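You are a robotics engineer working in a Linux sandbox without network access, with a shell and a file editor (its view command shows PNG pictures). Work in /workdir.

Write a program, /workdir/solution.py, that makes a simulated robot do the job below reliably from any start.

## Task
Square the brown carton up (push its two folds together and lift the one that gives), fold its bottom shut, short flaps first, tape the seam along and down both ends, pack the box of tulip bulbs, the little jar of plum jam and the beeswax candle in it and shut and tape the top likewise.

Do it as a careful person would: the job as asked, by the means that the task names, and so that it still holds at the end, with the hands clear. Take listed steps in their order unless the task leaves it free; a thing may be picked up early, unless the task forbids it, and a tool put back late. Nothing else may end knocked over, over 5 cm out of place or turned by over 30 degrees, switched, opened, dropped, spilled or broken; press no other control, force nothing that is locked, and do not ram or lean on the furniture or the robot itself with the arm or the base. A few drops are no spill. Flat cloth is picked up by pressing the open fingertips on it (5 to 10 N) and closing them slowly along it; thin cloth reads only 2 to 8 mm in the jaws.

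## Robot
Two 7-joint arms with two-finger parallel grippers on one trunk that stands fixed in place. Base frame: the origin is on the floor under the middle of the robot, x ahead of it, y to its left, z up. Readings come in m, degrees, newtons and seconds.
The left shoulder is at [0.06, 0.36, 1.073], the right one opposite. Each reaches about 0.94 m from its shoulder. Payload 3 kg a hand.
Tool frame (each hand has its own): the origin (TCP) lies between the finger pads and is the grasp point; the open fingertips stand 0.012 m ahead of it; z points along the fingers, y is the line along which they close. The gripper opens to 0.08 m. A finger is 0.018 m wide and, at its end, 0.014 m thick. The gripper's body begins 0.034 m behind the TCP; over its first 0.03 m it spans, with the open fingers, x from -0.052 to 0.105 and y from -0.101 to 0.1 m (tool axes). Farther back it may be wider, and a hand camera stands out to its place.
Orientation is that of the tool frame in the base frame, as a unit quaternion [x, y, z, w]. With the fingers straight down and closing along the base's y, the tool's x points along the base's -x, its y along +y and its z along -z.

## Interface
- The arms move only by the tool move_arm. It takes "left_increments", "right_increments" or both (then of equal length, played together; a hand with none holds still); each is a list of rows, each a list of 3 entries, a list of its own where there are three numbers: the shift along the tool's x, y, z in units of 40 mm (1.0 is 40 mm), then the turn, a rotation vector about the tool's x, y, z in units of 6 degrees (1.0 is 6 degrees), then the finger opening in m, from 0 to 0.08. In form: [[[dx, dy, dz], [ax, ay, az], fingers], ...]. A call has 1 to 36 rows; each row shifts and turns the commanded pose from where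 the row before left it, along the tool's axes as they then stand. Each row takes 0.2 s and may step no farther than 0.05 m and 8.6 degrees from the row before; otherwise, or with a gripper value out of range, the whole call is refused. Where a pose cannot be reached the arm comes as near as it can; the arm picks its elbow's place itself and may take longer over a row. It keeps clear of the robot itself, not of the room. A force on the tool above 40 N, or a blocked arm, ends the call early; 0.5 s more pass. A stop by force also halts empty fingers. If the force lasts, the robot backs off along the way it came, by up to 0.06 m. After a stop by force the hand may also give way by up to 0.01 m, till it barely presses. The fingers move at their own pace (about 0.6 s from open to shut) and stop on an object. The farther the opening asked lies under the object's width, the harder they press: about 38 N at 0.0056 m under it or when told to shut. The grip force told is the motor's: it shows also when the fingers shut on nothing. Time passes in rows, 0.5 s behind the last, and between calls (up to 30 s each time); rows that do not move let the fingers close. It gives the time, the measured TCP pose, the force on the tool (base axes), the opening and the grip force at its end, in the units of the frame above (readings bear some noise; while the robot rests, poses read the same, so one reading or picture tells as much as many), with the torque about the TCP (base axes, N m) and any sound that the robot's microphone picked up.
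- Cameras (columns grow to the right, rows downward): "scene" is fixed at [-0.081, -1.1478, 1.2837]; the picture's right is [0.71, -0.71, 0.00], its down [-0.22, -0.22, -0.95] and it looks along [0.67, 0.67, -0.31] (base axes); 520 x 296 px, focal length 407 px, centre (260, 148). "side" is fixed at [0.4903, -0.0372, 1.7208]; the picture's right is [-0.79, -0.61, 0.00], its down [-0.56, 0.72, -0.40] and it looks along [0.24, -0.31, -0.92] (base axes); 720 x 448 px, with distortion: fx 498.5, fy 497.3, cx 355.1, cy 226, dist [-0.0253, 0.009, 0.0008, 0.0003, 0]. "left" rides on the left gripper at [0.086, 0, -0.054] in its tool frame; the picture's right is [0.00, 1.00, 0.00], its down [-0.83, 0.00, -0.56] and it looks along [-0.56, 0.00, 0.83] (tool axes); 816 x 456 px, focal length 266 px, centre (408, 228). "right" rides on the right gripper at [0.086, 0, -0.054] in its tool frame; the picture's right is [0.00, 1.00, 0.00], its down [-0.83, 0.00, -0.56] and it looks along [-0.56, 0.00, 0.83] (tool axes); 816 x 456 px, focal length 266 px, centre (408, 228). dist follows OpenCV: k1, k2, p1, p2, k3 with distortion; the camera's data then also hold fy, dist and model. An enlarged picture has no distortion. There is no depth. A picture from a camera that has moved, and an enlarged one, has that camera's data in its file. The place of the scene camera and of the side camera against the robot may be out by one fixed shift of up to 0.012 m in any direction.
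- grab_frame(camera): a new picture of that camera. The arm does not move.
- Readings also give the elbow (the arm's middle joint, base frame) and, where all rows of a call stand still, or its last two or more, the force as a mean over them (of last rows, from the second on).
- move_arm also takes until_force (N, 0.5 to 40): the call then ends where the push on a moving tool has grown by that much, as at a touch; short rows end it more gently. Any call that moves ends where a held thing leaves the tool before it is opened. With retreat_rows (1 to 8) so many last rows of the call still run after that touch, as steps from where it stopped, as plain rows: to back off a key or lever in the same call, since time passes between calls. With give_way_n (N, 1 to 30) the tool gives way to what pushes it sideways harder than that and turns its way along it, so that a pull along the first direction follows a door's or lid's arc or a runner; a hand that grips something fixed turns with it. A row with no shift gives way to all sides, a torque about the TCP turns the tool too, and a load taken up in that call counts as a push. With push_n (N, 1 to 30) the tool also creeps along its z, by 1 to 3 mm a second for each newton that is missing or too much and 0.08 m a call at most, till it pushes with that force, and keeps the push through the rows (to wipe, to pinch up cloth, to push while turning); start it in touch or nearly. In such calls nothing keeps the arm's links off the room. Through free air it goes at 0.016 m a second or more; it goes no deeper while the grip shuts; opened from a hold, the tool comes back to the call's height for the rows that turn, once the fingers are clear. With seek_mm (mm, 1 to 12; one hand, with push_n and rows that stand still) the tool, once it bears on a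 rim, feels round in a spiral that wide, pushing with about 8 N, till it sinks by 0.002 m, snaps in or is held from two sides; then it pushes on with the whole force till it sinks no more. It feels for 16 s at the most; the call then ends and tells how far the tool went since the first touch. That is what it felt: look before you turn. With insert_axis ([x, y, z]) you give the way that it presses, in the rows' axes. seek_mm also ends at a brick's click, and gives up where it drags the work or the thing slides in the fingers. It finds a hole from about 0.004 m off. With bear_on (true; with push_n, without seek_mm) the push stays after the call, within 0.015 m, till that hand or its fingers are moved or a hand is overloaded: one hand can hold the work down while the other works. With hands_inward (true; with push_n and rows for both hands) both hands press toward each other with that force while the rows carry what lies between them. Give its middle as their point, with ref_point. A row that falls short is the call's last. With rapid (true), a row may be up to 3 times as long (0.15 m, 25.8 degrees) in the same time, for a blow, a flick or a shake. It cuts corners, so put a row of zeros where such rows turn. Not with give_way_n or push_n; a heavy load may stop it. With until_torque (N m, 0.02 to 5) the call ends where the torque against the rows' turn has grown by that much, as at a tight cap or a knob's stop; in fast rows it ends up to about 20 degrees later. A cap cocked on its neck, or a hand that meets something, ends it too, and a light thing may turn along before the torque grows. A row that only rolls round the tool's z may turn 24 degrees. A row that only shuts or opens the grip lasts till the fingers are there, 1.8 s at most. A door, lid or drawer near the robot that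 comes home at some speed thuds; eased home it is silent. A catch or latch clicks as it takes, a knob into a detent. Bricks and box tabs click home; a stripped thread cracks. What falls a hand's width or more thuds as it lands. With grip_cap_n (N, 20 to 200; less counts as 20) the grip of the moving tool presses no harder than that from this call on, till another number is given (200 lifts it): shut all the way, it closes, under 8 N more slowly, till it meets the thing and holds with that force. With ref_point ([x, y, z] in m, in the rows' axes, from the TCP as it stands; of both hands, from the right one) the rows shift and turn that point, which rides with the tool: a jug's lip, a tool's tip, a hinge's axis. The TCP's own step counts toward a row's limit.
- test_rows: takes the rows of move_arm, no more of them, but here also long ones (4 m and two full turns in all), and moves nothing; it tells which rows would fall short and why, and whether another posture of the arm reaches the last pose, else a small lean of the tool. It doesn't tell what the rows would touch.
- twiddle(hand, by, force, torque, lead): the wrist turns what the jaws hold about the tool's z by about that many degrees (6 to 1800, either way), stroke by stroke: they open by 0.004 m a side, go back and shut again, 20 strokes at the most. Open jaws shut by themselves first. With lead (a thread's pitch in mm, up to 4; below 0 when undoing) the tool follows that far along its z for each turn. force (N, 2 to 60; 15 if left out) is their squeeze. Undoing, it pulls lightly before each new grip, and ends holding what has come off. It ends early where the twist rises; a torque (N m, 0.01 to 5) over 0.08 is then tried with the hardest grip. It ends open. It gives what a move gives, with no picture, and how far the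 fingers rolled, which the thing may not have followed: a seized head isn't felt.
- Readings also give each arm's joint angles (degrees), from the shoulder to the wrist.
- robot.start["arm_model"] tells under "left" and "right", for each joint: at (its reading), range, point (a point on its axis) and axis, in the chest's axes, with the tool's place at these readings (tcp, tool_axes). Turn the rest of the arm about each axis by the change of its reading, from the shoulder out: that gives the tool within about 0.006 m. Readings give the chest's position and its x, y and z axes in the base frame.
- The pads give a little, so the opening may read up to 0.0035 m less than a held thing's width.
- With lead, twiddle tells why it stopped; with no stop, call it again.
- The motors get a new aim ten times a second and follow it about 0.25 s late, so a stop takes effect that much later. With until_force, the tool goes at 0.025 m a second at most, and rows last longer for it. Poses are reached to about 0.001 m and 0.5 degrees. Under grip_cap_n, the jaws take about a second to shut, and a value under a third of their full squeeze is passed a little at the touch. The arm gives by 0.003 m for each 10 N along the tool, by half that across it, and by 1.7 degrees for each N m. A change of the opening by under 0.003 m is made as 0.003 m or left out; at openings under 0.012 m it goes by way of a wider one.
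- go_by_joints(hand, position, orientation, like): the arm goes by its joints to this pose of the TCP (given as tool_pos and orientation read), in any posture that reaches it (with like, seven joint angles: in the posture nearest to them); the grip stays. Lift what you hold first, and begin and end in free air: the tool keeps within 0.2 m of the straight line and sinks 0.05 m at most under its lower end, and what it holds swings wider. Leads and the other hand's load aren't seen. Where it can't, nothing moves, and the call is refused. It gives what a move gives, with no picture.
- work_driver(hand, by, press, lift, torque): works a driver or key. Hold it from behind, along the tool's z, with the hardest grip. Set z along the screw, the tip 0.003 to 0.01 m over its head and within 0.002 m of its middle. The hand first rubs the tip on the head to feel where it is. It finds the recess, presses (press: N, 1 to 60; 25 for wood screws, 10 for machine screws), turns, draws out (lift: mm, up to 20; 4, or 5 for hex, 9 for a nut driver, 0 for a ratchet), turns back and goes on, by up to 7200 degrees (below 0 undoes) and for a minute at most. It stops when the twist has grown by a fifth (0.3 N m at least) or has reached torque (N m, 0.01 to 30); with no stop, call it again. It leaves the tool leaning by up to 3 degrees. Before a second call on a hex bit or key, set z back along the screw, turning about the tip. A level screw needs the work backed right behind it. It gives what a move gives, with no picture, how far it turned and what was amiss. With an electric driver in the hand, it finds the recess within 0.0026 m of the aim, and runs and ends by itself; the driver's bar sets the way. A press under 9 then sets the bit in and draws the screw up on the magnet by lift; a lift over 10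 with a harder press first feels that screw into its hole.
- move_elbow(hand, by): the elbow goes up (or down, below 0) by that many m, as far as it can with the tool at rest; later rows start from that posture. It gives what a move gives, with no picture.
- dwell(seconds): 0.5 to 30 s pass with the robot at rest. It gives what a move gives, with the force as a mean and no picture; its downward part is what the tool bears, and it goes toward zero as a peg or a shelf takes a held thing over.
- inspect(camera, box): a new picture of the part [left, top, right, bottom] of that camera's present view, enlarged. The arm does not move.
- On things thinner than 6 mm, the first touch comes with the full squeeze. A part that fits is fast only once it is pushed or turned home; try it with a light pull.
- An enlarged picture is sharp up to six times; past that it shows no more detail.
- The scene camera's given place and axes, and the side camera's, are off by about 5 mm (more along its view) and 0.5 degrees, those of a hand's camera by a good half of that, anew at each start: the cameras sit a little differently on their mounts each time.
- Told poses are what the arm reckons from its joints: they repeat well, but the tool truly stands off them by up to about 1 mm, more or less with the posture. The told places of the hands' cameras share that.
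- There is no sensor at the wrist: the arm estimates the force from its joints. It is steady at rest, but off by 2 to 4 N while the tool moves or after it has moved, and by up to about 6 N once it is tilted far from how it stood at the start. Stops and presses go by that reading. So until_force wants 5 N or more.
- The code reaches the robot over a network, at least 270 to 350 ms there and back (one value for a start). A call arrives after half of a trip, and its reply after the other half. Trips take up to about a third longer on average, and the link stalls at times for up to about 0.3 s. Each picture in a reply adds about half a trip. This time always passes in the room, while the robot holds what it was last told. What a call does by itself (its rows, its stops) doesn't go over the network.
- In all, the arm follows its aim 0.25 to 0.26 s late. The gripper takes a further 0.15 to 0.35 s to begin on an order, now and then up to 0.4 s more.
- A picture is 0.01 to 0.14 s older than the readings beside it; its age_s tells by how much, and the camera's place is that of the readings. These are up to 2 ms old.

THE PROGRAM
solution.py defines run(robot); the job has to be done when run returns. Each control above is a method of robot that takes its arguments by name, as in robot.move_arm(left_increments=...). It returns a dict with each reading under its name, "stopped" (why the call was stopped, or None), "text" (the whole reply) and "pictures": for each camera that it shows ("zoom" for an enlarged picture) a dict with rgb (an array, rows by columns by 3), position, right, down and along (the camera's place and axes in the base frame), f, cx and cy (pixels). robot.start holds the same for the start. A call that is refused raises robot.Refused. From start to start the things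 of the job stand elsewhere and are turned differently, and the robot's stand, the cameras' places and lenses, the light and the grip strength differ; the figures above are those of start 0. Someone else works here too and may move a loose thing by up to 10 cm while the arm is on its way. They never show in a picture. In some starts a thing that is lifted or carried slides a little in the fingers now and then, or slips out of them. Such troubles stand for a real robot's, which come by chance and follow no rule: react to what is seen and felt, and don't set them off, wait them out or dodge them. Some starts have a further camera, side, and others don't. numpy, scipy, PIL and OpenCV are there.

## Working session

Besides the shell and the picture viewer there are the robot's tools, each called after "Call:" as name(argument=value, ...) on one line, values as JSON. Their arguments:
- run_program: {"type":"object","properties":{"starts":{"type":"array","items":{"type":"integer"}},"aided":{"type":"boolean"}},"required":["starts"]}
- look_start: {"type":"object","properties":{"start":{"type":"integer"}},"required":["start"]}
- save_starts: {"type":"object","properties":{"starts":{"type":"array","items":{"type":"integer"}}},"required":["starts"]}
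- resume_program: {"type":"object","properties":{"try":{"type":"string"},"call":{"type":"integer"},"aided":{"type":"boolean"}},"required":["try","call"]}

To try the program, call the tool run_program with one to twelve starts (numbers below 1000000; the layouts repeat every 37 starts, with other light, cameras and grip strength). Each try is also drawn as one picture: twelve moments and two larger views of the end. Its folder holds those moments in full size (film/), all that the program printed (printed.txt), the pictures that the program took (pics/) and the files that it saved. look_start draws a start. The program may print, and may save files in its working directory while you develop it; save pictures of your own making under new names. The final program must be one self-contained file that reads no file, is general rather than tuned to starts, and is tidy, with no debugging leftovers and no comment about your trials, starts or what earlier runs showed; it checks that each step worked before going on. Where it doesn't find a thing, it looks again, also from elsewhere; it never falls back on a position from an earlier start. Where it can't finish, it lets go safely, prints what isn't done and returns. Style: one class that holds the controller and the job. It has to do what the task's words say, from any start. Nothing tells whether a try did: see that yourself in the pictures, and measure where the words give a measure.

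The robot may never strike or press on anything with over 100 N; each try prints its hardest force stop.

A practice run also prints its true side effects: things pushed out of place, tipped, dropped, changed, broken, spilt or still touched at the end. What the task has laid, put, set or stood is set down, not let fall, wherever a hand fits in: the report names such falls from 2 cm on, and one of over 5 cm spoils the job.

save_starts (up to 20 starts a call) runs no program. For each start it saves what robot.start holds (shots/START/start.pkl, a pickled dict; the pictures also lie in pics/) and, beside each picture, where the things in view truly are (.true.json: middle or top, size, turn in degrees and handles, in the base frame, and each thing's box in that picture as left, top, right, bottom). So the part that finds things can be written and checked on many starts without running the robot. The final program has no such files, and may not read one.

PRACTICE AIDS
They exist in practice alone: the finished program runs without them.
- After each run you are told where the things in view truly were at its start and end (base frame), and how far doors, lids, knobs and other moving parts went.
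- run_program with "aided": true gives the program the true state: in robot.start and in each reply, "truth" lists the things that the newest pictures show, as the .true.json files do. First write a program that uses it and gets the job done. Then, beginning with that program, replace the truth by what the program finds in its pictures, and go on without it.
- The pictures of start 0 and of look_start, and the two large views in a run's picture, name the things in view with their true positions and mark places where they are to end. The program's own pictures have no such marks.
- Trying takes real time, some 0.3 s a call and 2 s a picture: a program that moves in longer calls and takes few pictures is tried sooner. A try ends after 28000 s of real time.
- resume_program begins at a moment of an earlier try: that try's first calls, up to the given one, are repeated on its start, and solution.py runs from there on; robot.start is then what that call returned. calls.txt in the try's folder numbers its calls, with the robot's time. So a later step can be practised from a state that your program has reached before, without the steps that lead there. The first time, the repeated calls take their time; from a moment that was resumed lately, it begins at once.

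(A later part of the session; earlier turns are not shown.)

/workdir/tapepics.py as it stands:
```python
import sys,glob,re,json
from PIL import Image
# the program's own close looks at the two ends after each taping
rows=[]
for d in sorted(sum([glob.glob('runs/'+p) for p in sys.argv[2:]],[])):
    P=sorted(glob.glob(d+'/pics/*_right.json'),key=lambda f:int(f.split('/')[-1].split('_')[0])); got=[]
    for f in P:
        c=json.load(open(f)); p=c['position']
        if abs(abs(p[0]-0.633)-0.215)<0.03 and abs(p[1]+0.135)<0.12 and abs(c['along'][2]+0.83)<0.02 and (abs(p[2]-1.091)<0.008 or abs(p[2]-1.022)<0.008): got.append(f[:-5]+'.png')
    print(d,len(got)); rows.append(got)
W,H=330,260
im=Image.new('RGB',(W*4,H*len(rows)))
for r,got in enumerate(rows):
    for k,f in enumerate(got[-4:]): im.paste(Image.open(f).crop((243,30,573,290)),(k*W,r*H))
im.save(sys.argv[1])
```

Call:
run_program(starts=[124,125,126,127,128,129,130,131,132,133,134,135])

```text
start 124: the program ran to its end; ended at 1050 s after 400 calls; force stops 0; side effects: none; picture: runs/108_start124/film.png
truly, at the start (base frame, m): brown carton middle [0.716, -0.252, 0.772], turned -98.0 degrees; box of tulip bulbs middle [0.621, -0.087, 0.791], turned -178.0 degrees; brown carton inside top [0.674, -0.246, 0.843], turned -98.0 degrees; little jar of plum jam middle [0.71, -0.532, 0.804], turned -109.0 degrees; beeswax candle middle [0.737, -0.072, 0.797], turned -98.0 degrees; brown carton left bottom flap middle [0.641, -0.211, 0.778], turned to 0.0 degrees (shut 90.0, open 0.0); brown carton front bottom flap middle [0.633, -0.24, 0.772], turned to 0.0 degrees (shut 90.0, open 0.0); brown carton left wall middle [0.72, -0.222, 0.778], turned to 2.0 degrees (shut 90.0,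 open 0.0); brown carton back bottom flap middle [0.612, -0.378, 0.781], turned to 0.0 degrees (shut 90.0, open 0.0); brown carton right bottom flap middle [0.612, -0.409, 0.774], turned to -0.0 degrees (shut 90.0, open 0.0); brown carton left top flap middle [0.799, -0.234, 0.778], turned to 0.0 degrees (shut 90.0, open 0.0); brown carton front top flap middle [0.798, -0.264, 0.772], turned to 0.0 degrees (shut 90.0, open 0.0); brown carton back wall middle [0.695, -0.39, 0.781], turned to 178.0 degrees (shut 90.0, open 0.0); checked napkin middle [0.969, 0.066, 0.807], its own corners [[1.05, -0.029, 0.783], [0.895, 0.105, 0.775], [1.008, 0.147, 0.775], [1.03, 0.123, 0.775]], 23% lying open
truly, at the end (base frame, m): brown carton middle [0.611, -0.198, 0.82], turned 162.0 degrees; box of tulip bulbs middle [0.676, -0.139, 0.798], turned -79.0 degrees; brown carton inside top [0.634, -0.13, 0.778], turned 162.0 degrees; little jar of plum jam middle [0.586, -0.08, 0.811], turned 32.0 degrees; beeswax candle middle [0.581, -0.141, 0.804], turned 58.0 degrees; brown carton front top flap middle [0.623, -0.164, 0.868], turned to 90.2 degrees (shut 90.0, open 0.0); teal tape gun middle [0.706, -0.694, 0.799], turned -3.0 degrees; light swift arm middle [0.602, -0.475, 0.679], turned -90.0 degrees; brown carton left top flap middle [0.693, -0.151, 0.864], turned to 89.9 degrees (shut 90.0, open 0.0); brown carton right top flap middle [0.569, -0.106, 0.864], turned to 89.9 degrees (shut 90.0, open 0.0)
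truly, parts that move: brown carton left bottom flap turns from 90 (shut) to 0 (open) degrees: 0 at the start, 0 to 129.3 on the way, 89.7 at the end; brown carton front bottom flap turns from 90 (shut) to 0 (open) degrees: 0 at the start, -0.2 to 90.5 on the way, 90 at the end; brown carton left wall turns from 90 (shut) to 0 (open) degrees: 2 at the start, 2 to 135 on the way, 87.3 at the end; brown carton back bottom flap turns from 90 (shut) to 0 (open) degrees: 0 at the start, -4.2 to 90.3 on the way, 90 at the end; brown carton right bottom flap turns from 90 (shut) to 0 (open) degrees: -0 at the start, -0 to 132.5 on the way, 89.7 at the end; brown carton left top flap turns from 90 (shut) to 0 (open) degrees: 0 at the start, -108.3 to 102.7 on the way, 89.9 at the end; brown carton front top flap turns from 90 (shut) to 0 (open) degrees: 0 at the start, -112.1 to 90.4 on the way, 90.2 at the end; brown carton back wall turns from 90 (shut) to 0 (open) degrees: 178 at the start, 45 to 178 on the way, 92.7 at the end

start 125: the program ran to its end; ended at 1151 s after 427 calls; force stops 0; side effects: none; picture: runs/108_start125/film.png
truly, at the start (base frame, m): brown carton middle [0.69, -0.23, 0.772], turned -90.0 degrees; box of tulip bulbs middle [0.638, 0.021, 0.791], turned 17.0 degrees; brown carton inside top [0.648, -0.23, 0.843], turned -90.0 degrees; little jar of plum jam middle [0.69, -0.545, 0.804], turned -90.0 degrees; beeswax candle middle [0.73, -0.05, 0.797], turned -90.0 degrees; brown carton back bottom flap middle [0.607, -0.37, 0.781], turned to 0.0 degrees (shut 90.0, open 0.0); brown carton front bottom flap middle [0.607, -0.23, 0.772], turned to 0.0 degrees (shut 90.0, open 0.0); brown carton left bottom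 flap middle [0.611, -0.2, 0.778], turned to 0.0 degrees (shut 90.0, open 0.0); brown carton back wall middle [0.69, -0.37, 0.781], turned to 178.0 degrees (shut 90.0, open 0.0); brown carton left wall middle [0.69, -0.2, 0.778], turned to 2.0 degrees (shut 90.0, open 0.0); brown carton back top flap middle [0.774, -0.37, 0.781], turned to 0.0 degrees (shut 90.0, open 0.0); checked napkin middle [0.969, 0.066, 0.807], its own corners [[1.05, -0.029, 0.783], [0.895, 0.105, 0.775], [1.008, 0.147, 0.775], [1.03, 0.123, 0.775]], 23% lying open; brown carton front top flap middle [0.774, -0.23, 0.772], turned to 0.0 degrees (shut 90.0, open 0.0); brown carton left top flap middle [0.77, -0.2, 0.778], turned to 0.0 degrees (shut 90.0, open 0.0)
truly, at the end (base frame, m): brown carton middle [0.616, -0.204, 0.82], turned 162.0 degrees; box of tulip bulbs middle [0.68, -0.146, 0.798], turned -78.0 degrees; brown carton inside top [0.638, -0.136, 0.778], turned 162.0 degrees; little jar of plum jam middle [0.59, -0.087, 0.811], turned 50.0 degrees; beeswax candle middle [0.585, -0.149, 0.804], turned -174.0 degrees; brown carton front top flap middle [0.627, -0.17, 0.868], turned to 90.2 degrees (shut 90.0, open 0.0); teal tape gun middle [0.732, -0.676, 0.799], turned 0.0 degrees; brown carton left top flap middle [0.697, -0.157, 0.864], turned to 89.9 degrees (shut 90.0, open 0.0); brown carton right top flap middle [0.572, -0.113, 0.864], turned to 89.9 degrees (shut 90.0, open 0.0)
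truly, parts that move: brown carton back bottom flap turns from 90 (shut) to 0 (open) degrees: 0 at the start, -4 to 90.3 on the way, 90 at the end; brown carton front bottom flap turns from 90 (shut) to 0 (open) degrees: 0 at the start, -0.2 to 90.4 on the way, 90 at the end; brown carton left bottom flap turns from 90 (shut) to 0 (open) degrees: 0 at the start, 0 to 127.4 on the way, 89.7 at the end; brown carton back wall turns from 90 (shut) to 0 (open) degrees: 178 at the start, 45 to 178 on the way, 92.7 at the end; brown carton left wall turns from 90 (shut) to 0 (open) degrees: 2 at the start, 2 to 135 on the way, 87.3 at the end; brown carton back top flap turns from 90 (shut) to 0 (open) degrees: 0 at the start, -111.4 to 90.3 on the way, 90.2 at the end; brown carton front top flap turns from 90 (shut) to 0 (open) degrees: 0 at the start, -112.4 to 90.4 on the way, 90.2 at the end; brown carton left top flap turns from 90 (shut) to 0 (open) degrees: 0 at the start, -108.6 to 102.8 on the way, 89.9 at the end
Trying to tape the bottom: stopped in row 4 (right hand): the held thing left the tool; the commanded pose is now the measured one

start 126: the program ran to its end; ended at 1065 s after 408 calls; force stops 0; side effects: none; picture: runs/108_start126/film.png
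truly, at the start (base frame, m): brown carton middle [0.69, -0.28, 0.772], turned -90.0 degrees; box of tulip bulbs middle [0.629, -0.051, 0.791], turned 131.0 degrees; brown carton inside top [0.648, -0.28, 0.843], turned -90.0 degrees; little jar of plum jam middle [0.69, -0.595, 0.804], turned -90.0 degrees; beeswax candle middle [0.73, -0.1, 0.797], turned -90.0 degrees; brown carton back bottom flap middle [0.607, -0.42, 0.781], turned to 0.0 degrees (shut 90.0, open 0.0); brown carton right bottom flap middle [0.611, -0.45, 0.774], turned to -0.0 degrees (shut 90.0, open 0.0); brown carton front bottom flap middle [0.607, -0.28, 0.772], turned to 0.0 degrees (shut 90.0, open 0.0); brown carton left bottom flap middle [0.611, -0.25, 0.778], turned to 0.0 degrees (shut 90.0, open 0.0); brown carton back wall middle [0.69, -0.42, 0.781], turned to 178.0 degrees (shut 90.0, open 0.0); brown carton left wall middle [0.69, -0.25, 0.778], turned to 2.0 degrees (shut 90.0, open 0.0); brown carton right wall middle [0.69, -0.45, 0.774], turned to 2.0 degrees (shut 90.0, open 0.0)
truly, at the end (base frame, m): brown carton middle [0.619, -0.206, 0.82], turned 163.0 degrees; box of tulip bulbs middle [0.682, -0.145, 0.798], turned 102.0 degrees; brown carton inside top [0.641, -0.137, 0.778], turned 163.0 degrees; little jar of plum jam middle [0.591, -0.087, 0.811], turned 53.0 degrees; beeswax candle middle [0.588, -0.15, 0.804], turned -173.0 degrees; brown carton front top flap middle [0.63, -0.171, 0.868], turned to 90.2 degrees (shut 90.0, open 0.0); light swift arm middle [0.602, -0.525, 0.679], turned -90.0 degrees; brown carton left top flap middle [0.7, -0.157, 0.864], turned to 89.9 degrees (shut 90.0, open 0.0); brown carton right top flap middle [0.575,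 -0.115, 0.864], turned to 89.9 degrees (shut 90.0, open 0.0); teal tape gun middle [0.732, -0.724, 0.799], turned 0.0 degrees
truly, parts that move: brown carton back bottom flap turns from 90 (shut) to 0 (open) degrees: 0 at the start, -3.3 to 90.3 on the way, 90 at the end; brown carton right bottom flap turns from 90 (shut) to 0 (open) degrees: -0 at the start, -0 to 131.1 on the way, 89.7 at the end; brown carton front bottom flap turns from 90 (shut) to 0 (open) degrees: 0 at the start, -0.6 to 90.4 on the way, 90 at the end; brown carton left bottom flap turns from 90 (shut) to 0 (open) degrees: 0 at the start, 0 to 130.7 on the way, 89.7 at the end; brown carton back wall turns from 90 (shut) to 0 (open) degrees: 178 at the start, 45 to 178 on the way, 92.7 at the end; brown carton left wall turns from 90 (shut) to 0 (open) degrees: 2 at the start, 2 to 135 on the way, 87.2 at the end; brown carton right wall turns from 90 (shut) to 0 (open) degrees: 2 at the start, 2 to 135 on the way, 87.2 at the end; brown carton back top flap turns from 90 (shut) to 0 (open) degrees: 0 at the start, -112.3 to 90.3 on the way, 90.2 at the end

start 127: the program ran to its end; ended at 1048 s after 413 calls; force stops 0; side effects: none; picture: runs/108_start127/film.png
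truly, at the start (base frame, m): brown carton middle [0.701, -0.262, 0.772], turned -84.0 degrees; box of tulip bulbs middle [0.656, -0.054, 0.791], turned 2.0 degrees; brown carton inside top [0.659, -0.267, 0.843], turned -84.0 degrees; little jar of plum jam middle [0.675, -0.533, 0.804], turned -65.0 degrees; beeswax candle middle [0.76, -0.035, 0.797], turned -91.0 degrees; brown carton back bottom flap middle [0.632, -0.41, 0.781], turned to 0.0 degrees (shut 90.0, open 0.0); brown carton right bottom flap middle [0.639, -0.44, 0.774], turned to -0.0 degrees (shut 90.0, open 0.0); brown carton front bottom flap middle [0.617, -0.271, 0.772], turned to 0.0 degrees (shut 90.0, open 0.0); brown carton left bottom flap middle [0.618, -0.241, 0.778], turned to 0.0 degrees (shut 90.0, open 0.0); brown carton back wall middle [0.715, -0.402, 0.781], turned to 178.0 degrees (shut 90.0, open 0.0); brown carton left wall middle [0.698, -0.232, 0.778], turned to 2.0 degrees (shut 90.0, open 0.0); brown carton back top flap middle [0.798, -0.393, 0.781], turned to 0.0 degrees (shut 90.0, open 0.0); brown carton right top flap middle [0.798, -0.423, 0.774], turned to -0.0 degrees (shut 90.0, open 0.0); brown carton front top flap middle [0.784, -0.254, 0.772], turned to 0.0 degrees (shut 90.0, open 0.0); brown carton left top flap middle [0.777, -0.224, 0.778], turned to 0.0 degrees (shut 90.0, open 0.0); arm rest board middle [0.635, -0.475, 0.66], turned 180.0 degrees
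truly, at the end (base frame, m): brown carton middle [0.613, -0.198, 0.82], turned 165.0 degrees; box of tulip bulbs middle [0.675, -0.136, 0.798], turned 104.0 degrees; brown carton inside top [0.632, -0.129, 0.778], turned 165.0 degrees; little jar of plum jam middle [0.581, -0.086, 0.811], turned 107.0 degrees; beeswax candle middle [0.581, -0.146, 0.804], turned 38.0 degrees; brown carton front top flap middle [0.623, -0.164, 0.868], turned to 90.2 degrees (shut 90.0, open 0.0); brown carton left top flap middle [0.692, -0.147, 0.864], turned to 89.9 degrees (shut 90.0, open 0.0); brown carton right top flap middle [0.565, -0.11, 0.864], turned to 89.9 degrees (shut 90.0, open 0.0)
truly, parts that move: brown carton back bottom flap turns from 90 (shut) to 0 (open) degrees: 0 at the start, -3.8 to 90.3 on the way, 90 at the end; brown carton right bottom flap turns from 90 (shut) to 0 (open) degrees: -0 at the start, -0 to 131.8 on the way, 89.7 at the end; brown carton front bottom flap turns from 90 (shut) to 0 (open) degrees: 0 at the start, -0.1 to 90.4 on the way, 90 at the end; brown carton left bottom flap turns from 90 (shut) to 0 (open) degrees: 0 at the start, 0 to 131.4 on the way, 89.7 at the end; brown carton back wall turns from 90 (shut) to 0 (open) degrees: 178 at the start, 45 to 178 on the way, 92.7 at the end; brown carton left wall turns from 90 (shut) to 0 (open) degrees: 2 at the start, 2 to 135 on the way, 87.3 at the end; brown carton back top flap turns from 90 (shut) to 0 (open) degrees: 0 at the start, -111.9 to 90.3 on the way, 90.2 at the end; brown carton right top flap turns from 90 (shut) to 0 (open) degrees: -0 at the start, -110.4 to 97.1 on the way, 89.9 at the end

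start 128: the program ran to its end; ended at 1146 s after 445 calls; force stops 0; side effects: none; picture: runs/108_start128/film.png
truly, at the start (base frame, m): brown carton middle [0.72, -0.264, 0.772], turned -100.0 degrees; box of tulip bulbs middle [0.608, -0.027, 0.791], turned -128.0 degrees; brown carton inside top [0.678, -0.256, 0.843], turned -100.0 degrees; little jar of plum jam middle [0.657, -0.539, 0.804], turned -100.0 degrees; beeswax candle middle [0.74, -0.028, 0.797], turned -70.0 degrees; brown carton left bottom flap middle [0.647, -0.22, 0.778], turned to 0.0 degrees (shut 90.0, open 0.0); brown carton back bottom flap middle [0.612, -0.386, 0.781], turned to 0.0 degrees (shut 90.0, open 0.0); brown carton front bottom flap middle [0.637, -0.248, 0.772], turned to 0.0 degrees (shut 90.0, open 0.0); brown carton left wall middle [0.725, -0.234, 0.778], turned to 2.0 degrees (shut 90.0, open 0.0); brown carton back wall middle [0.694, -0.401, 0.781], turned to 178.0 degrees (shut 90.0, open 0.0); brown carton left top flap middle [0.804, -0.248, 0.778], turned to 0.0 degrees (shut 90.0, open 0.0); checked napkin middle [0.969, 0.066, 0.807], its own corners [[1.05, -0.029, 0.783], [0.895, 0.105, 0.775], [1.008, 0.147, 0.775], [1.03, 0.123, 0.775]], 23% lying open; brown carton front top flap middle [0.802, -0.279, 0.772], turned to 0.0 degrees (shut 90.0, open 0.0)
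truly, at the end (base frame, m): brown carton middle [0.617, -0.201, 0.82], turned 164.0 degrees; box of tulip bulbs middle [0.681, -0.14, 0.798], turned -77.0 degrees; brown carton inside top [0.637, -0.132, 0.778], turned 164.0 degrees; little jar of plum jam middle [0.587, -0.085, 0.811], turned 95.0 degrees; beeswax candle middle [0.587, -0.148, 0.804], turned -62.0 degrees; brown carton front top flap middle [0.627, -0.166, 0.868], turned to 90.2 degrees (shut 90.0, open 0.0); teal tape gun middle [0.72, -0.688, 0.799], turned 8.0 degrees; brown carton left top flap middle [0.697, -0.151, 0.864], turned to 89.9 degrees (shut 90.0, open 0.0); brown carton right top flap middle [0.571, -0.111, 0.864], turned to 89.9 degrees (shut 90.0, open 0.0)
truly, parts that move: brown carton left bottom flap turns from 90 (shut) to 0 (open) degrees: 0 at the start, 0 to 130.9 on the way, 89.7 at the end; brown carton back bottom flap turns from 90 (shut) to 0 (open) degrees: 0 at the start, -4.5 to 90.3 on the way, 90 at the end; brown carton front bottom flap turns from 90 (shut) to 0 (open) degrees: 0 at the start, -0.1 to 90.4 on the way, 90 at the end; brown carton left wall turns from 90 (shut) to 0 (open) degrees: 2 at the start, 2 to 135 on the way, 87.2 at the end; brown carton back wall turns from 90 (shut) to 0 (open) degrees: 178 at the start, 45 to 178 on the way, 92.8 at the end; brown carton left top flap turns from 90 (shut) to 0 (open) degrees: 0 at the start, -109 to 101.7 on the way, 89.9 at the end; brown carton front top flap turns from 90 (shut) to 0 (open) degrees: 0 at the start, -113 to 90.4 on the way, 90.2 at the end; brown carton back top flap turns from 90 (shut) to 0 (open) degrees: 0 at the start, -111.6 to 90.3 on the way, 90.2 at the end
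Trying to tape the bottom: stopped in row 5 (right hand): the held thing left the tool; the commanded pose is now the measured one

start 129: the program ran to its end; ended at 1299 s after 492 calls; force stops 0; side effects: none; picture: runs/108_start129/film.png
truly, at the start (base frame, m): brown carton middle [0.712, -0.255, 0.772], turned -66.0 degrees; box of tulip bulbs middle [0.636, -0.048, 0.791], turned 138.0 degrees; brown carton inside top [0.674, -0.272, 0.843], turned -66.0 degrees; little jar of plum jam middle [0.697, -0.549, 0.804], turned -109.0 degrees; beeswax candle middle [0.763, -0.042, 0.797], turned -104.0 degrees; brown carton back bottom flap middle [0.694, -0.417, 0.781], turned to 0.0 degrees (shut 90.0, open 0.0); brown carton front bottom flap middle [0.636, -0.289, 0.772], turned to 0.0 degrees (shut 90.0, open 0.0); brown carton left bottom flap middle [0.627, -0.26, 0.778], turned to 0.0 degrees (shut 90.0, open 0.0); brown carton right bottom flap middle [0.71, -0.443, 0.774], turned to -0.0 degrees (shut 90.0, open 0.0); brown carton left wall middle [0.699, -0.227, 0.778], turned to 2.0 degrees (shut 90.0, open 0.0); arm rest board middle [0.635, -0.475, 0.66], turned 180.0 degrees; brown carton back wall middle [0.77, -0.382, 0.781], turned to 178.0 degrees (shut 90.0, open 0.0)
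truly, at the end (base frame, m): brown carton middle [0.618, -0.205, 0.82], turned 162.0 degrees; box of tulip bulbs middle [0.682, -0.146, 0.798], turned 103.0 degrees; brown carton inside top [0.639, -0.136, 0.778], turned 162.0 degrees; little jar of plum jam middle [0.592, -0.087, 0.811], turned 30.0 degrees; beeswax candle middle [0.584, -0.15, 0.804], turned -128.0 degrees; brown carton front top flap middle [0.628, -0.171, 0.868], turned to 90.2 degrees (shut 90.0, open 0.0); brown carton left top flap middle [0.699, -0.157, 0.864], turned to 89.9 degrees (shut 90.0, open 0.0); brown carton right top flap middle [0.573, -0.114, 0.864], turned to 89.9 degrees (shut 90.0, open 0.0)
truly, parts that move: brown carton back bottom flap turns from 90 (shut) to 0 (open) degrees: 0 at the start, -3.7 to 90.3 on the way, 90 at the end; brown carton front bottom flap turns from 90 (shut) to 0 (open) degrees: 0 at the start, -0.2 to 90.5 on the way, 90 at the end; brown carton left bottom flap turns from 90 (shut) to 0 (open) degrees: 0 at the start, 0 to 134.7 on the way, 89.7 at the end; brown carton right bottom flap turns from 90 (shut) to 0 (open) degrees: -0 at the start, -0 to 129.8 on the way, 89.7 at the end; brown carton left wall turns from 90 (shut) to 0 (open) degrees: 2 at the start, 2 to 135 on the way, 87.3 at the end; brown carton back wall turns from 90 (shut) to 0 (open) degrees: 178 at the start, 45 to 178 on the way, 92.7 at the end; brown carton right wall turns from 90 (shut) to 0 (open) degrees: 2 at the start, 2 to 135 on the way, 87.3 at the end; brown carton left top flap turns from 90 (shut) to 0 (open) degrees: 0 at the start, -108.3 to 101.2 on the way, 89.9 at the end
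Trying to tape the top: stopped in row 5 (right hand): the held thing left the tool; the commanded pose is now the measured one
Trying to tape the top: stopped in row 12 (right hand): the held thing left the tool; the commanded pose is now the measured one

start 130: the program ran to its end; ended at 1052 s after 408 calls; force stops 0; side effects: none; picture: runs/108_start130/film.png
truly, at the start (base frame, m): brown carton middle [0.69, -0.28, 0.772], turned -90.0 degrees; box of tulip bulbs middle [0.607, -0.057, 0.791], turned 13.0 degrees; brown carton inside top [0.648, -0.28, 0.843], turned -90.0 degrees; little jar of plum jam middle [0.69, -0.595, 0.804], turned -90.0 degrees; beeswax candle middle [0.73, -0.1, 0.797], turned -90.0 degrees; brown carton back bottom flap middle [0.607, -0.42, 0.781], turned to 0.0 degrees (shut 90.0, open 0.0); brown carton right bottom flap middle [0.611, -0.45, 0.774], turned to -0.0 degrees (shut 90.0, open 0.0); brown carton front bottom flap middle [0.607, -0.28, 0.772], turned to 0.0 degrees (shut 90.0, open 0.0); brown carton left bottom flap middle [0.611, -0.25, 0.778], turned to 0.0 degrees (shut 90.0, open 0.0); brown carton back wall middle [0.69, -0.42, 0.781], turned to 178.0 degrees (shut 90.0, open 0.0); brown carton right wall middle [0.69, -0.45, 0.774], turned to 2.0 degrees (shut 90.0, open 0.0); checked napkin middle [0.969, 0.016, 0.807], its own corners [[1.05, -0.079, 0.783], [0.895, 0.055, 0.775], [1.008, 0.097, 0.775], [1.03, 0.073, 0.775]], 23% lying open; brown carton left wall middle [0.69, -0.25, 0.778], turned to 2.0 degrees (shut 90.0, open 0.0); brown carton left top flap middle [0.77, -0.25, 0.778], turned to 0.0 degrees (shut 90.0, open 0.0); brown carton front top flap middle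 [0.774, -0.28, 0.772], turned to 0.0 degrees (shut 90.0, open 0.0); linen tray middle [0.99, 0.015, 0.781], turned -90.0 degrees
truly, at the end (base frame, m): brown carton middle [0.617, -0.204, 0.82], turned 163.0 degrees; box of tulip bulbs middle [0.681, -0.143, 0.798], turned 102.0 degrees; brown carton inside top [0.638, -0.135, 0.778], turned 163.0 degrees; little jar of plum jam middle [0.587, -0.089, 0.811], turned 49.0 degrees; beeswax candle middle [0.585, -0.15, 0.804], turned -172.0 degrees; brown carton front top flap middle [0.628, -0.169, 0.868], turned to 90.2 degrees (shut 90.0, open 0.0); brown carton left top flap middle [0.698, -0.155, 0.864], turned to 89.9 degrees (shut 90.0, open 0.0); brown carton right top flap middle [0.573, -0.113, 0.864], turned to 89.9 degrees (shut 90.0, open 0.0); teal tape gun middle [0.73, -0.725, 0.799], turned 0.0 degrees
truly, parts that move: brown carton back bottom flap turns from 90 (shut) to 0 (open) degrees: 0 at the start, -3.8 to 90.3 on the way, 90 at the end; brown carton right bottom flap turns from 90 (shut) to 0 (open) degrees: -0 at the start, -0 to 131.3 on the way, 89.7 at the end; brown carton front bottom flap turns from 90 (shut) to 0 (open) degrees: 0 at the start, -0.2 to 90.4 on the way, 90 at the end; brown carton left bottom flap turns from 90 (shut) to 0 (open) degrees: 0 at the start, 0 to 129.9 on the way, 89.7 at the end; brown carton back wall turns from 90 (shut) to 0 (open) degrees: 178 at the start, 45 to 178 on the way, 92.5 at the end; brown carton right wall turns from 90 (shut) to 0 (open) degrees: 2 at the start, 2 to 135 on the way, 87.5 at the end; brown carton left wall turns from 90 (shut) to 0 (open) degrees: 2 at the start, 2 to 135 on the way, 87.5 at the end; brown carton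 left top flap turns from 90 (shut) to 0 (open) degrees: 0 at the start, -108.4 to 102.5 on the way, 89.9 at the end

start 131: the program ran to its end; ended at 1034 s after 413 calls; force stops 0; side effects: none; picture: runs/108_start131/film.png
truly, at the start (base frame, m): brown carton middle [0.714, -0.287, 0.772], turned -59.0 degrees; box of tulip bulbs middle [0.614, -0.036, 0.791], turned 52.0 degrees; brown carton inside top [0.678, -0.309, 0.843], turned -59.0 degrees; little jar of plum jam middle [0.681, -0.541, 0.804], turned -93.0 degrees; beeswax candle middle [0.735, -0.047, 0.797], turned -108.0 degrees; brown carton front bottom flap middle [0.642, -0.33, 0.772], turned to 0.0 degrees (shut 90.0, open 0.0); brown carton left bottom flap middle [0.63, -0.302, 0.778], turned to 0.0 degrees (shut 90.0, open 0.0); brown carton back bottom flap middle [0.715, -0.45, 0.781], turned to 0.0 degrees (shut 90.0, open 0.0); brown carton right bottom flap middle [0.734, -0.473, 0.774], turned to -0.0 degrees (shut 90.0, open 0.0); brown carton left wall middle [0.698, -0.261, 0.778], turned to 2.0 degrees (shut 90.0, open 0.0)
truly, at the end (base frame, m): brown carton middle [0.615, -0.196, 0.82], turned 165.0 degrees; box of tulip bulbs middle [0.677, -0.133, 0.798], turned 104.0 degrees; brown carton inside top [0.633, -0.126, 0.778], turned 165.0 degrees; little jar of plum jam middle [0.584, -0.081, 0.811], turned 110.0 degrees; beeswax candle middle [0.579, -0.143, 0.804], turned -159.0 degrees; brown carton front top flap middle [0.624, -0.161, 0.868], turned to 90.2 degrees (shut 90.0, open 0.0); brown carton left top flap middle [0.694, -0.144, 0.864], turned to 89.8 degrees (shut 90.0, open 0.0); brown carton right top flap middle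 [0.567, -0.108, 0.864], turned to 89.8 degrees (shut 90.0, open 0.0)
truly, parts that move: brown carton front bottom flap turns from 90 (shut) to 0 (open) degrees: 0 at the start, -0.1 to 90.5 on the way, 90 at the end; brown carton left bottom flap turns from 90 (shut) to 0 (open) degrees: 0 at the start, 0 to 130.4 on the way, 89.7 at the end; brown carton back bottom flap turns from 90 (shut) to 0 (open) degrees: 0 at the start, -3.7 to 90.3 on the way, 90 at the end; brown carton right bottom flap turns from 90 (shut) to 0 (open) degrees: -0 at the start, -0 to 133.9 on the way, 89.7 at the end; brown carton left wall turns from 90 (shut) to 0 (open) degrees: 2 at the start, 2 to 135 on the way, 87.4 at the end; brown carton back wall turns from 90 (shut) to 0 (open) degrees: 178 at the start, 45 to 178 on the way, 92.6 at the end; brown carton right wall turns from 90 (shut) to 0 (open) degrees: 2 at the start, 2 to 135 on the way, 87.4 at the end; brown carton left top flap turns from 90 (shut) to 0 (open) degrees: 0 at the start, -108.1 to 101.6 on the way, 89.8 at the end

start 132: the program ran to its end; ended at 1037 s after 402 calls; force stops 0; side effects: none; picture: runs/108_start132/film.png
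truly, at the start (base frame, m): brown carton middle [0.69, -0.23, 0.772], turned -90.0 degrees; box of tulip bulbs middle [0.603, 0.015, 0.791], turned -121.0 degrees; brown carton inside top [0.648, -0.23, 0.843], turned -90.0 degrees; little jar of plum jam middle [0.69, -0.545, 0.804], turned -90.0 degrees; beeswax candle middle [0.73, -0.05, 0.797], turned -90.0 degrees; brown carton back bottom flap middle [0.607, -0.37, 0.781], turned to 0.0 degrees (shut 90.0, open 0.0); brown carton back wall middle [0.69, -0.37, 0.781], turned to 178.0 degrees (shut 90.0, open 0.0); brown carton front bottom flap middle [0.607, -0.23, 0.772], turned to 0.0 degrees (shut 90.0, open 0.0); brown carton back top flap middle [0.774, -0.37, 0.781], turned to 0.0 degrees (shut 90.0, open 0.0); brown carton left bottom flap middle [0.611, -0.2, 0.778], turned to 0.0 degrees (shut 90.0, open 0.0); brown carton left wall middle [0.69, -0.2, 0.778], turned to 2.0 degrees (shut 90.0, open 0.0); light swift arm middle [0.602, -0.475, 0.679], turned -90.0 degrees; teal tape gun middle [0.731, -0.675, 0.799], turned 0.0 degrees; brown carton front top flap middle [0.774, -0.23, 0.772], turned to 0.0 degrees (shut 90.0, open 0.0)
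truly, at the end (base frame, m): brown carton middle [0.616, -0.2, 0.82], turned 162.0 degrees; box of tulip bulbs middle [0.68, -0.14, 0.798], turned -79.0 degrees; brown carton inside top [0.638, -0.132, 0.778], turned 162.0 degrees; little jar of plum jam middle [0.589, -0.086, 0.811], turned 48.0 degrees; beeswax candle middle [0.586, -0.146, 0.804], turned -173.0 degrees; brown carton front top flap middle [0.627, -0.166, 0.868], turned to 90.2 degrees (shut 90.0, open 0.0); teal tape gun middle [0.73, -0.676, 0.799], turned -1.0 degrees; light swift arm middle [0.602, -0.475, 0.679], turned -90.0 degrees; brown carton left top flap middle [0.698, -0.152, 0.864], turned to 89.9 degrees (shut 90.0, open 0.0); brown carton right top flap middle [0.573, -0.109, 0.864], turned to 89.9 degrees (shut 90.0, open 0.0)
truly, parts that move: brown carton back bottom flap turns from 90 (shut) to 0 (open) degrees: 0 at the start, -4.1 to 90.3 on the way, 90 at the end; brown carton back wall turns from 90 (shut) to 0 (open) degrees: 178 at the start, 45 to 178 on the way, 92.6 at the end; brown carton front bottom flap turns from 90 (shut) to 0 (open) degrees: 0 at the start, -0.3 to 90.5 on the way, 90 at the end; brown carton back top flap turns from 90 (shut) to 0 (open) degrees: 0 at the start, -111.6 to 90.3 on the way, 90.2 at the end; brown carton left bottom flap turns from 90 (shut) to 0 (open) degrees: 0 at the start, 0 to 129.7 on the way, 89.7 at the end; brown carton left wall turns from 90 (shut) to 0 (open) degrees: 2 at the start, 2 to 135 on the way, 87.4 at the end; brown carton front top flap turns from 90 (shut) to 0 (open) degrees: 0 at the start, -112.5 to 90.4 on the way, 90.2 at the end; brown carton left top flap turns from 90 (shut) to 0 (open) degrees: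 0 at the start, -109.5 to 103.7 on the way, 89.9 at the end

start 133: the program ran to its end; ended at 1027 s after 413 calls; force stops 0; side effects: none; picture: runs/108_start133/film.png
truly, at the start (base frame, m): brown carton middle [0.683, -0.243, 0.772], turned -75.0 degrees; box of tulip bulbs middle [0.602, -0.079, 0.791], turned 14.0 degrees; brown carton inside top [0.643, -0.254, 0.843], turned -75.0 degrees; little jar of plum jam middle [0.676, -0.541, 0.804], turned -85.0 degrees; beeswax candle middle [0.715, -0.053, 0.797], turned -81.0 degrees; brown carton back bottom flap middle [0.639, -0.4, 0.781], turned to 0.0 degrees (shut 90.0, open 0.0); brown carton right bottom flap middle [0.651, -0.428, 0.774], turned to -0.0 degrees (shut 90.0, open 0.0); brown carton front bottom flap middle [0.603, -0.265, 0.772], turned to 0.0 degrees (shut 90.0, open 0.0); brown carton back wall middle [0.72, -0.378, 0.781], turned to 178.0 degrees (shut 90.0, open 0.0); brown carton left bottom flap middle [0.598, -0.235, 0.778], turned to 0.0 degrees (shut 90.0, open 0.0); brown carton right wall middle [0.728, -0.408, 0.774], turned to 2.0 degrees (shut 90.0, open 0.0); brown carton left wall middle [0.676, -0.214, 0.778], turned to 2.0 degrees (shut 90.0, open 0.0)
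truly, at the end (base frame, m): brown carton middle [0.617, -0.197, 0.82], turned 163.0 degrees; box of tulip bulbs middle [0.679, -0.135, 0.798], turned 103.0 degrees; brown carton inside top [0.637, -0.129, 0.778], turned 163.0 degrees; little jar of plum jam middle [0.59, -0.083, 0.811], turned 86.0 degrees; beeswax candle middle [0.585, -0.146, 0.804], turned -164.0 degrees; brown carton front top flap middle [0.627, -0.163, 0.868], turned to 90.2 degrees (shut 90.0, open 0.0); teal tape gun middle [0.759, -0.68, 0.799], turned 4.0 degrees; brown carton left top flap middle [0.697, -0.148, 0.864], turned to 89.9 degrees (shut 90.0, open 0.0); brown carton right top flap middle [0.571, -0.108, 0.864], turned to 89.9 degrees (shut 90.0, open 0.0)
truly, parts that move: brown carton back bottom flap turns from 90 (shut) to 0 (open) degrees: 0 at the start, -4.2 to 90.3 on the way, 90 at the end; brown carton right bottom flap turns from 90 (shut) to 0 (open) degrees: -0 at the start, -0 to 134.1 on the way, 89.7 at the end; brown carton front bottom flap turns from 90 (shut) to 0 (open) degrees: 0 at the start, -0.3 to 90.4 on the way, 90 at the end; brown carton back wall turns from 90 (shut) to 0 (open) degrees: 178 at the start, 45 to 178 on the way, 92.6 at the end; brown carton left bottom flap turns from 90 (shut) to 0 (open) degrees: 0 at the start, 0 to 130.2 on the way, 89.7 at the end; brown carton right wall turns from 90 (shut) to 0 (open) degrees: 2 at the start, 2 to 135 on the way, 87.4 at the end; brown carton left wall turns from 90 (shut) to 0 (open) degrees: 2 at the start, 2 to 135 on the way, 87.4 at the end; brown carton left top flap turns from 90 (shut) to 0 (open) degrees: 0 at the start, -108.9 to 103.8 on the way, 89.9 at the end

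start 134: the program ran to its end; ended at 1045 s after 400 calls; force stops 0; side effects: none; picture: runs/108_start134/film.png
truly, at the start (base frame, m): brown carton middle [0.729, -0.228, 0.772], turned -67.0 degrees; box of tulip bulbs middle [0.601, 0.005, 0.791], turned -70.0 degrees; brown carton inside top [0.69, -0.245, 0.843], turned -67.0 degrees; little jar of plum jam middle [0.725, -0.522, 0.804], turned -94.0 degrees; beeswax candle middle [0.699, -0.04, 0.797], turned -84.0 degrees; brown carton back bottom flap middle [0.707, -0.39, 0.781], turned to 0.0 degrees (shut 90.0, open 0.0); brown carton front bottom flap middle [0.652, -0.262, 0.772], turned to 0.0 degrees (shut 90.0, open 0.0); brown carton right bottom flap middle [0.722, -0.416, 0.774], turned to -0.0 degrees (shut 90.0, open 0.0); brown carton left bottom flap middle [0.643, -0.232, 0.778], turned to 0.0 degrees (shut 90.0, open 0.0); brown carton back wall middle [0.784, -0.357, 0.781], turned to 178.0 degrees (shut 90.0, open 0.0); brown carton right wall middle [0.796, -0.385, 0.774], turned to 2.0 degrees (shut 90.0, open 0.0); brown carton left wall middle [0.717, -0.201, 0.778], turned to 2.0 degrees (shut 90.0, open 0.0); arm rest board middle [0.635, -0.475, 0.66], turned 180.0 degrees; brown carton back top flap middle [0.861, -0.324, 0.781], turned to 0.0 degrees (shut 90.0, open 0.0); brown carton right top flap middle [0.869, -0.353, 0.774], turned to -0.0 degrees (shut 90.0, open 0.0); brown carton left top flap middle [0.79, -0.169, 0.778], turned to 0.0 degrees (shut 90.0, open 0.0)
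truly, at the end (base frame, m): brown carton middle [0.616, -0.199, 0.82], turned 165.0 degrees; box of tulip bulbs middle [0.678, -0.137, 0.798], turned -76.0 degrees; brown carton inside top [0.634, -0.13, 0.778], turned 165.0 degrees; little jar of plum jam middle [0.584, -0.086, 0.811], turned 45.0 degrees; beeswax candle middle [0.581, -0.147, 0.804], turned -143.0 degrees; brown carton front top flap middle [0.625, -0.165, 0.868], turned to 90.2 degrees (shut 90.0, open 0.0); brown carton left top flap middle [0.695, -0.147, 0.864], turned to 89.9 degrees (shut 90.0, open 0.0); brown carton right top flap middle [0.568, -0.11, 0.864], turned to 89.9 degrees (shut 90.0, open 0.0)
truly, parts that move: brown carton back bottom flap turns from 90 (shut) to 0 (open) degrees: 0 at the start, -2.8 to 90.3 on the way, 90 at the end; brown carton front bottom flap turns from 90 (shut) to 0 (open) degrees: 0 at the start, -0.2 to 90.4 on the way, 90 at the end; brown carton right bottom flap turns from 90 (shut) to 0 (open) degrees: -0 at the start, -0 to 132.3 on the way, 89.7 at the end; brown carton left bottom flap turns from 90 (shut) to 0 (open) degrees: 0 at the start, 0 to 130.9 on the way, 89.7 at the end; brown carton back wall turns from 90 (shut) to 0 (open) degrees: 178 at the start, 45 to 178 on the way, 92.7 at the end; brown carton right wall turns from 90 (shut) to 0 (open) degrees: 2 at the start, 2 to 135 on the way, 87.3 at the end; brown carton left wall turns from 90 (shut) to 0 (open) degrees: 2 at the start, 2 to 135 on the way, 87.3 at the end; brown carton back top flap turns from 90 (shut) to 0 (open) degrees: 0 at the start, -111 to 90.3 on the way, 90.2 at the end

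start 135: the program ran to its end; ended at 1175 s after 449 calls; force stops 1, the hardest at 40 N; side effects: none; picture: runs/108_start135/film.png
truly, at the start (base frame, m): brown carton middle [0.69, -0.23, 0.772], turned -90.0 degrees; box of tulip bulbs middle [0.602, 0.012, 0.791], turned 100.0 degrees; brown carton inside top [0.648, -0.23, 0.843], turned -90.0 degrees; little jar of plum jam middle [0.69, -0.545, 0.804], turned -90.0 degrees; beeswax candle middle [0.73, -0.05, 0.797], turned -90.0 degrees; brown carton back bottom flap middle [0.607, -0.37, 0.781], turned to 0.0 degrees (shut 90.0, open 0.0); brown carton right bottom flap middle [0.611, -0.4, 0.774], turned to -0.0 degrees (shut 90.0, open 0.0); brown carton left bottom flap middle [0.611, -0.2, 0.778], turned to 0.0 degrees (shut 90.0, open 0.0); brown carton left wall middle [0.69, -0.2, 0.778], turned to 2.0 degrees (shut 90.0, open 0.0); brown carton front bottom flap middle [0.607, -0.23, 0.772], turned to 0.0 degrees (shut 90.0, open 0.0); brown carton left top flap middle [0.77, -0.2, 0.778], turned to 0.0 degrees (shut 90.0, open 0.0); brown carton back wall middle [0.69, -0.37, 0.781], turned to 178.0 degrees (shut 90.0, open 0.0); brown carton front top flap middle [0.774, -0.23, 0.772], turned to 0.0 degrees (shut 90.0, open 0.0); checked napkin middle [0.969, 0.066, 0.807], its own corners [[1.05, -0.029, 0.783], [0.895, 0.105, 0.775], [1.008, 0.147, 0.775], [1.03, 0.123, 0.775]], 23% lying open
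truly, at the end (base frame, m): brown carton middle [0.619, -0.196, 0.82], turned 164.0 degrees; box of tulip bulbs middle [0.682, -0.133, 0.798], turned 103.0 degrees; brown carton inside top [0.638, -0.127, 0.778], turned 164.0 degrees; little jar of plum jam middle [0.587, -0.08, 0.811], turned 50.0 degrees; beeswax candle middle [0.587, -0.142, 0.804], turned -83.0 degrees; brown carton front top flap middle [0.629, -0.162, 0.868], turned to 90.2 degrees (shut 90.0, open 0.0); teal tape gun middle [0.732, -0.676, 0.799], turned 0.0 degrees; brown carton left top flap middle [0.699, -0.146, 0.864], turned to 89.9 degrees (shut 90.0, open 0.0); brown carton right top flap middle [0.572, -0.106, 0.864], turned to 89.9 degrees (shut 90.0, open 0.0)
truly, parts that move: brown carton back bottom flap turns from 90 (shut) to 0 (open) degrees: 0 at the start, -3.1 to 90.3 on the way, 90 at the end; brown carton right bottom flap turns from 90 (shut) to 0 (open) degrees: -0 at the start, -0 to 130 on the way, 89.7 at the end; brown carton left bottom flap turns from 90 (shut) to 0 (open) degrees: 0 at the start, 0 to 134.5 on the way, 89.7 at the end; brown carton left wall turns from 90 (shut) to 0 (open) degrees: 2 at the start, 2 to 135 on the way, 87.4 at the end; brown carton front bottom flap turns from 90 (shut) to 0 (open) degrees: 0 at the start, -0.4 to 90.5 on the way, 90 at the end; brown carton left top flap turns from 90 (shut) to 0 (open) degrees: 0 at the start, -108.8 to 102.6 on the way, 89.9 at the end; brown carton back wall turns from 90 (shut) to 0 (open) degrees: 178 at the start, 45 to 178 on the way, 92.6 at the end; brown carton front top flap turns from 90 (shut) to 0 (open) degrees: 0 at the start, -113.2 to 90.4 on the way, 90.2 at the end
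Trying to square the carton up: stopped in row 5 (right hand): the force on the tool passed its limit at 40 N (the readings are from after the stop); the commanded pose is now the measured one
Trying to tape the top: stopped in row 5 (right hand): the held thing left the tool; the commanded pose is now the measured one
```

```bash
cd /workdir; grep -n -B8 "FAILED" runs/107_start112/log.txt | grep -v "   err" | tail -7 | cut -c1-330; grep -n "pick" runs/107_start112/log.txt | grep -i "take_gun" | cut -c1-260; sed -i 's/W,H=330,260/W,H=330,160/; s/crop((243,30,573,290))/crop((243,130,573,290))/' tapepics.py; python3 tapepics.py tmp/v.png '108*' | tr '\n' ' '
```

```text
624-SEE tape gun (777 -680) 347.3 tip0 e0.45 t0.78 ERR(2.1 0.1) -0.7 tilt0 z29 cpu6.3
625-#351 t909 pick>reach_for |R p(736 -689 800) F(1 2 1) g58.8 >> (615 -205 820) y162.0 t90 w87 t[90 90 90 90]
626-#352 t912 pick>grip |R p(736 -690 801) F(1 2 1) g25.9 >> (615 -205 820) y162.0 t90 w87 t[90 90 90 90]
627-#353 t914 take_gun>pick |R p(750 -692 801) F(-0 1 0) g25.9 >> (615 -205 820) y162.0 t90 w87 t[90 90 90 90]
629-#354 t915 pick>grip |R p(749 -692 801) F(-0 2 0) g22.0 >> (615 -205 820) y162.0 t90 w87 t[90 90 90 90]
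630-#355 t917 take_gun>pick |R p(749 -692 872) F(1 1 0) g0.0 STOP row 5 (right hand): the held thing left the tool; the commanded pose is now the HELD(-7 16 79)h(83 0 51)t0 G27 T(-0.09 0.07 0.21) >> (615 -205 820) y162.0 t90 w87 t[90 90 86 87]
631:FAILED (see printed) [36.0, 34.6, 8.2, 100.9, -17.1, 34.7, 37.9] [-43.5, 47.0, 20.8, 87.0, -17.6, 32.2, -5.5]
258:#143 t382 take_gun>pick |R p(748 -693 800) F(-1 1 1) g27.4 >> (600 -206 889) y-17.0 t90 w87 b[90 90 90 90]
261:#145 t386 take_gun>pick |R p(748 -692 884) F(0 0 -3) g22.0 HELD(-28 17 9)h(61 0 -19)t0 G34 T(-0.09 0.21 0.09) >> (600 -206 889) y-17.0 t90 w87 b[90 90 90 90]
627:#353 t914 take_gun>pick |R p(750 -692 801) F(-0 1 0) g25.9 >> (615 -205 820) y162.0 t90 w87 t[90 90 90 90]
630:#355 t917 take_gun>pick |R p(749 -692 872) F(1 1 0) g0.0 STOP row 5 (right hand): the held thing left the tool; the commanded pose is now the HELD(-7 16 79)h(83 0 51)t0 G27 T(-0.09 0.07 0.21) >> (615 -205 820) y162.0 t90 w87 t[90 90 86 87]
672:#379 t989 take_gun>pick |R p(758 -695 800) F(-1 1 1) g27.0 >> (615 -205 820) y162.0 t90 w87 t[90 90 90 90]
675:#381 t992 take_gun>pick |R p(758 -695 884) F(1 2 -4) g22.0 HELD(-28 17 9)h(62 -1 -18)t0 G35 T(0.12 0.24 0.02) >> (615 -205 820) y162.0 t90 w87 t[90 90 90 90]
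runs/108_start124 4 runs/108_start125 4 runs/108_start126 4 runs/108_start127 4 runs/108_start128 4 runs/108_start129 4 runs/108_start130 4 runs/108_start131 4 runs/108_start132 4 runs/108_start133 4 runs/108_start134 4 runs/108_start135 4 
```

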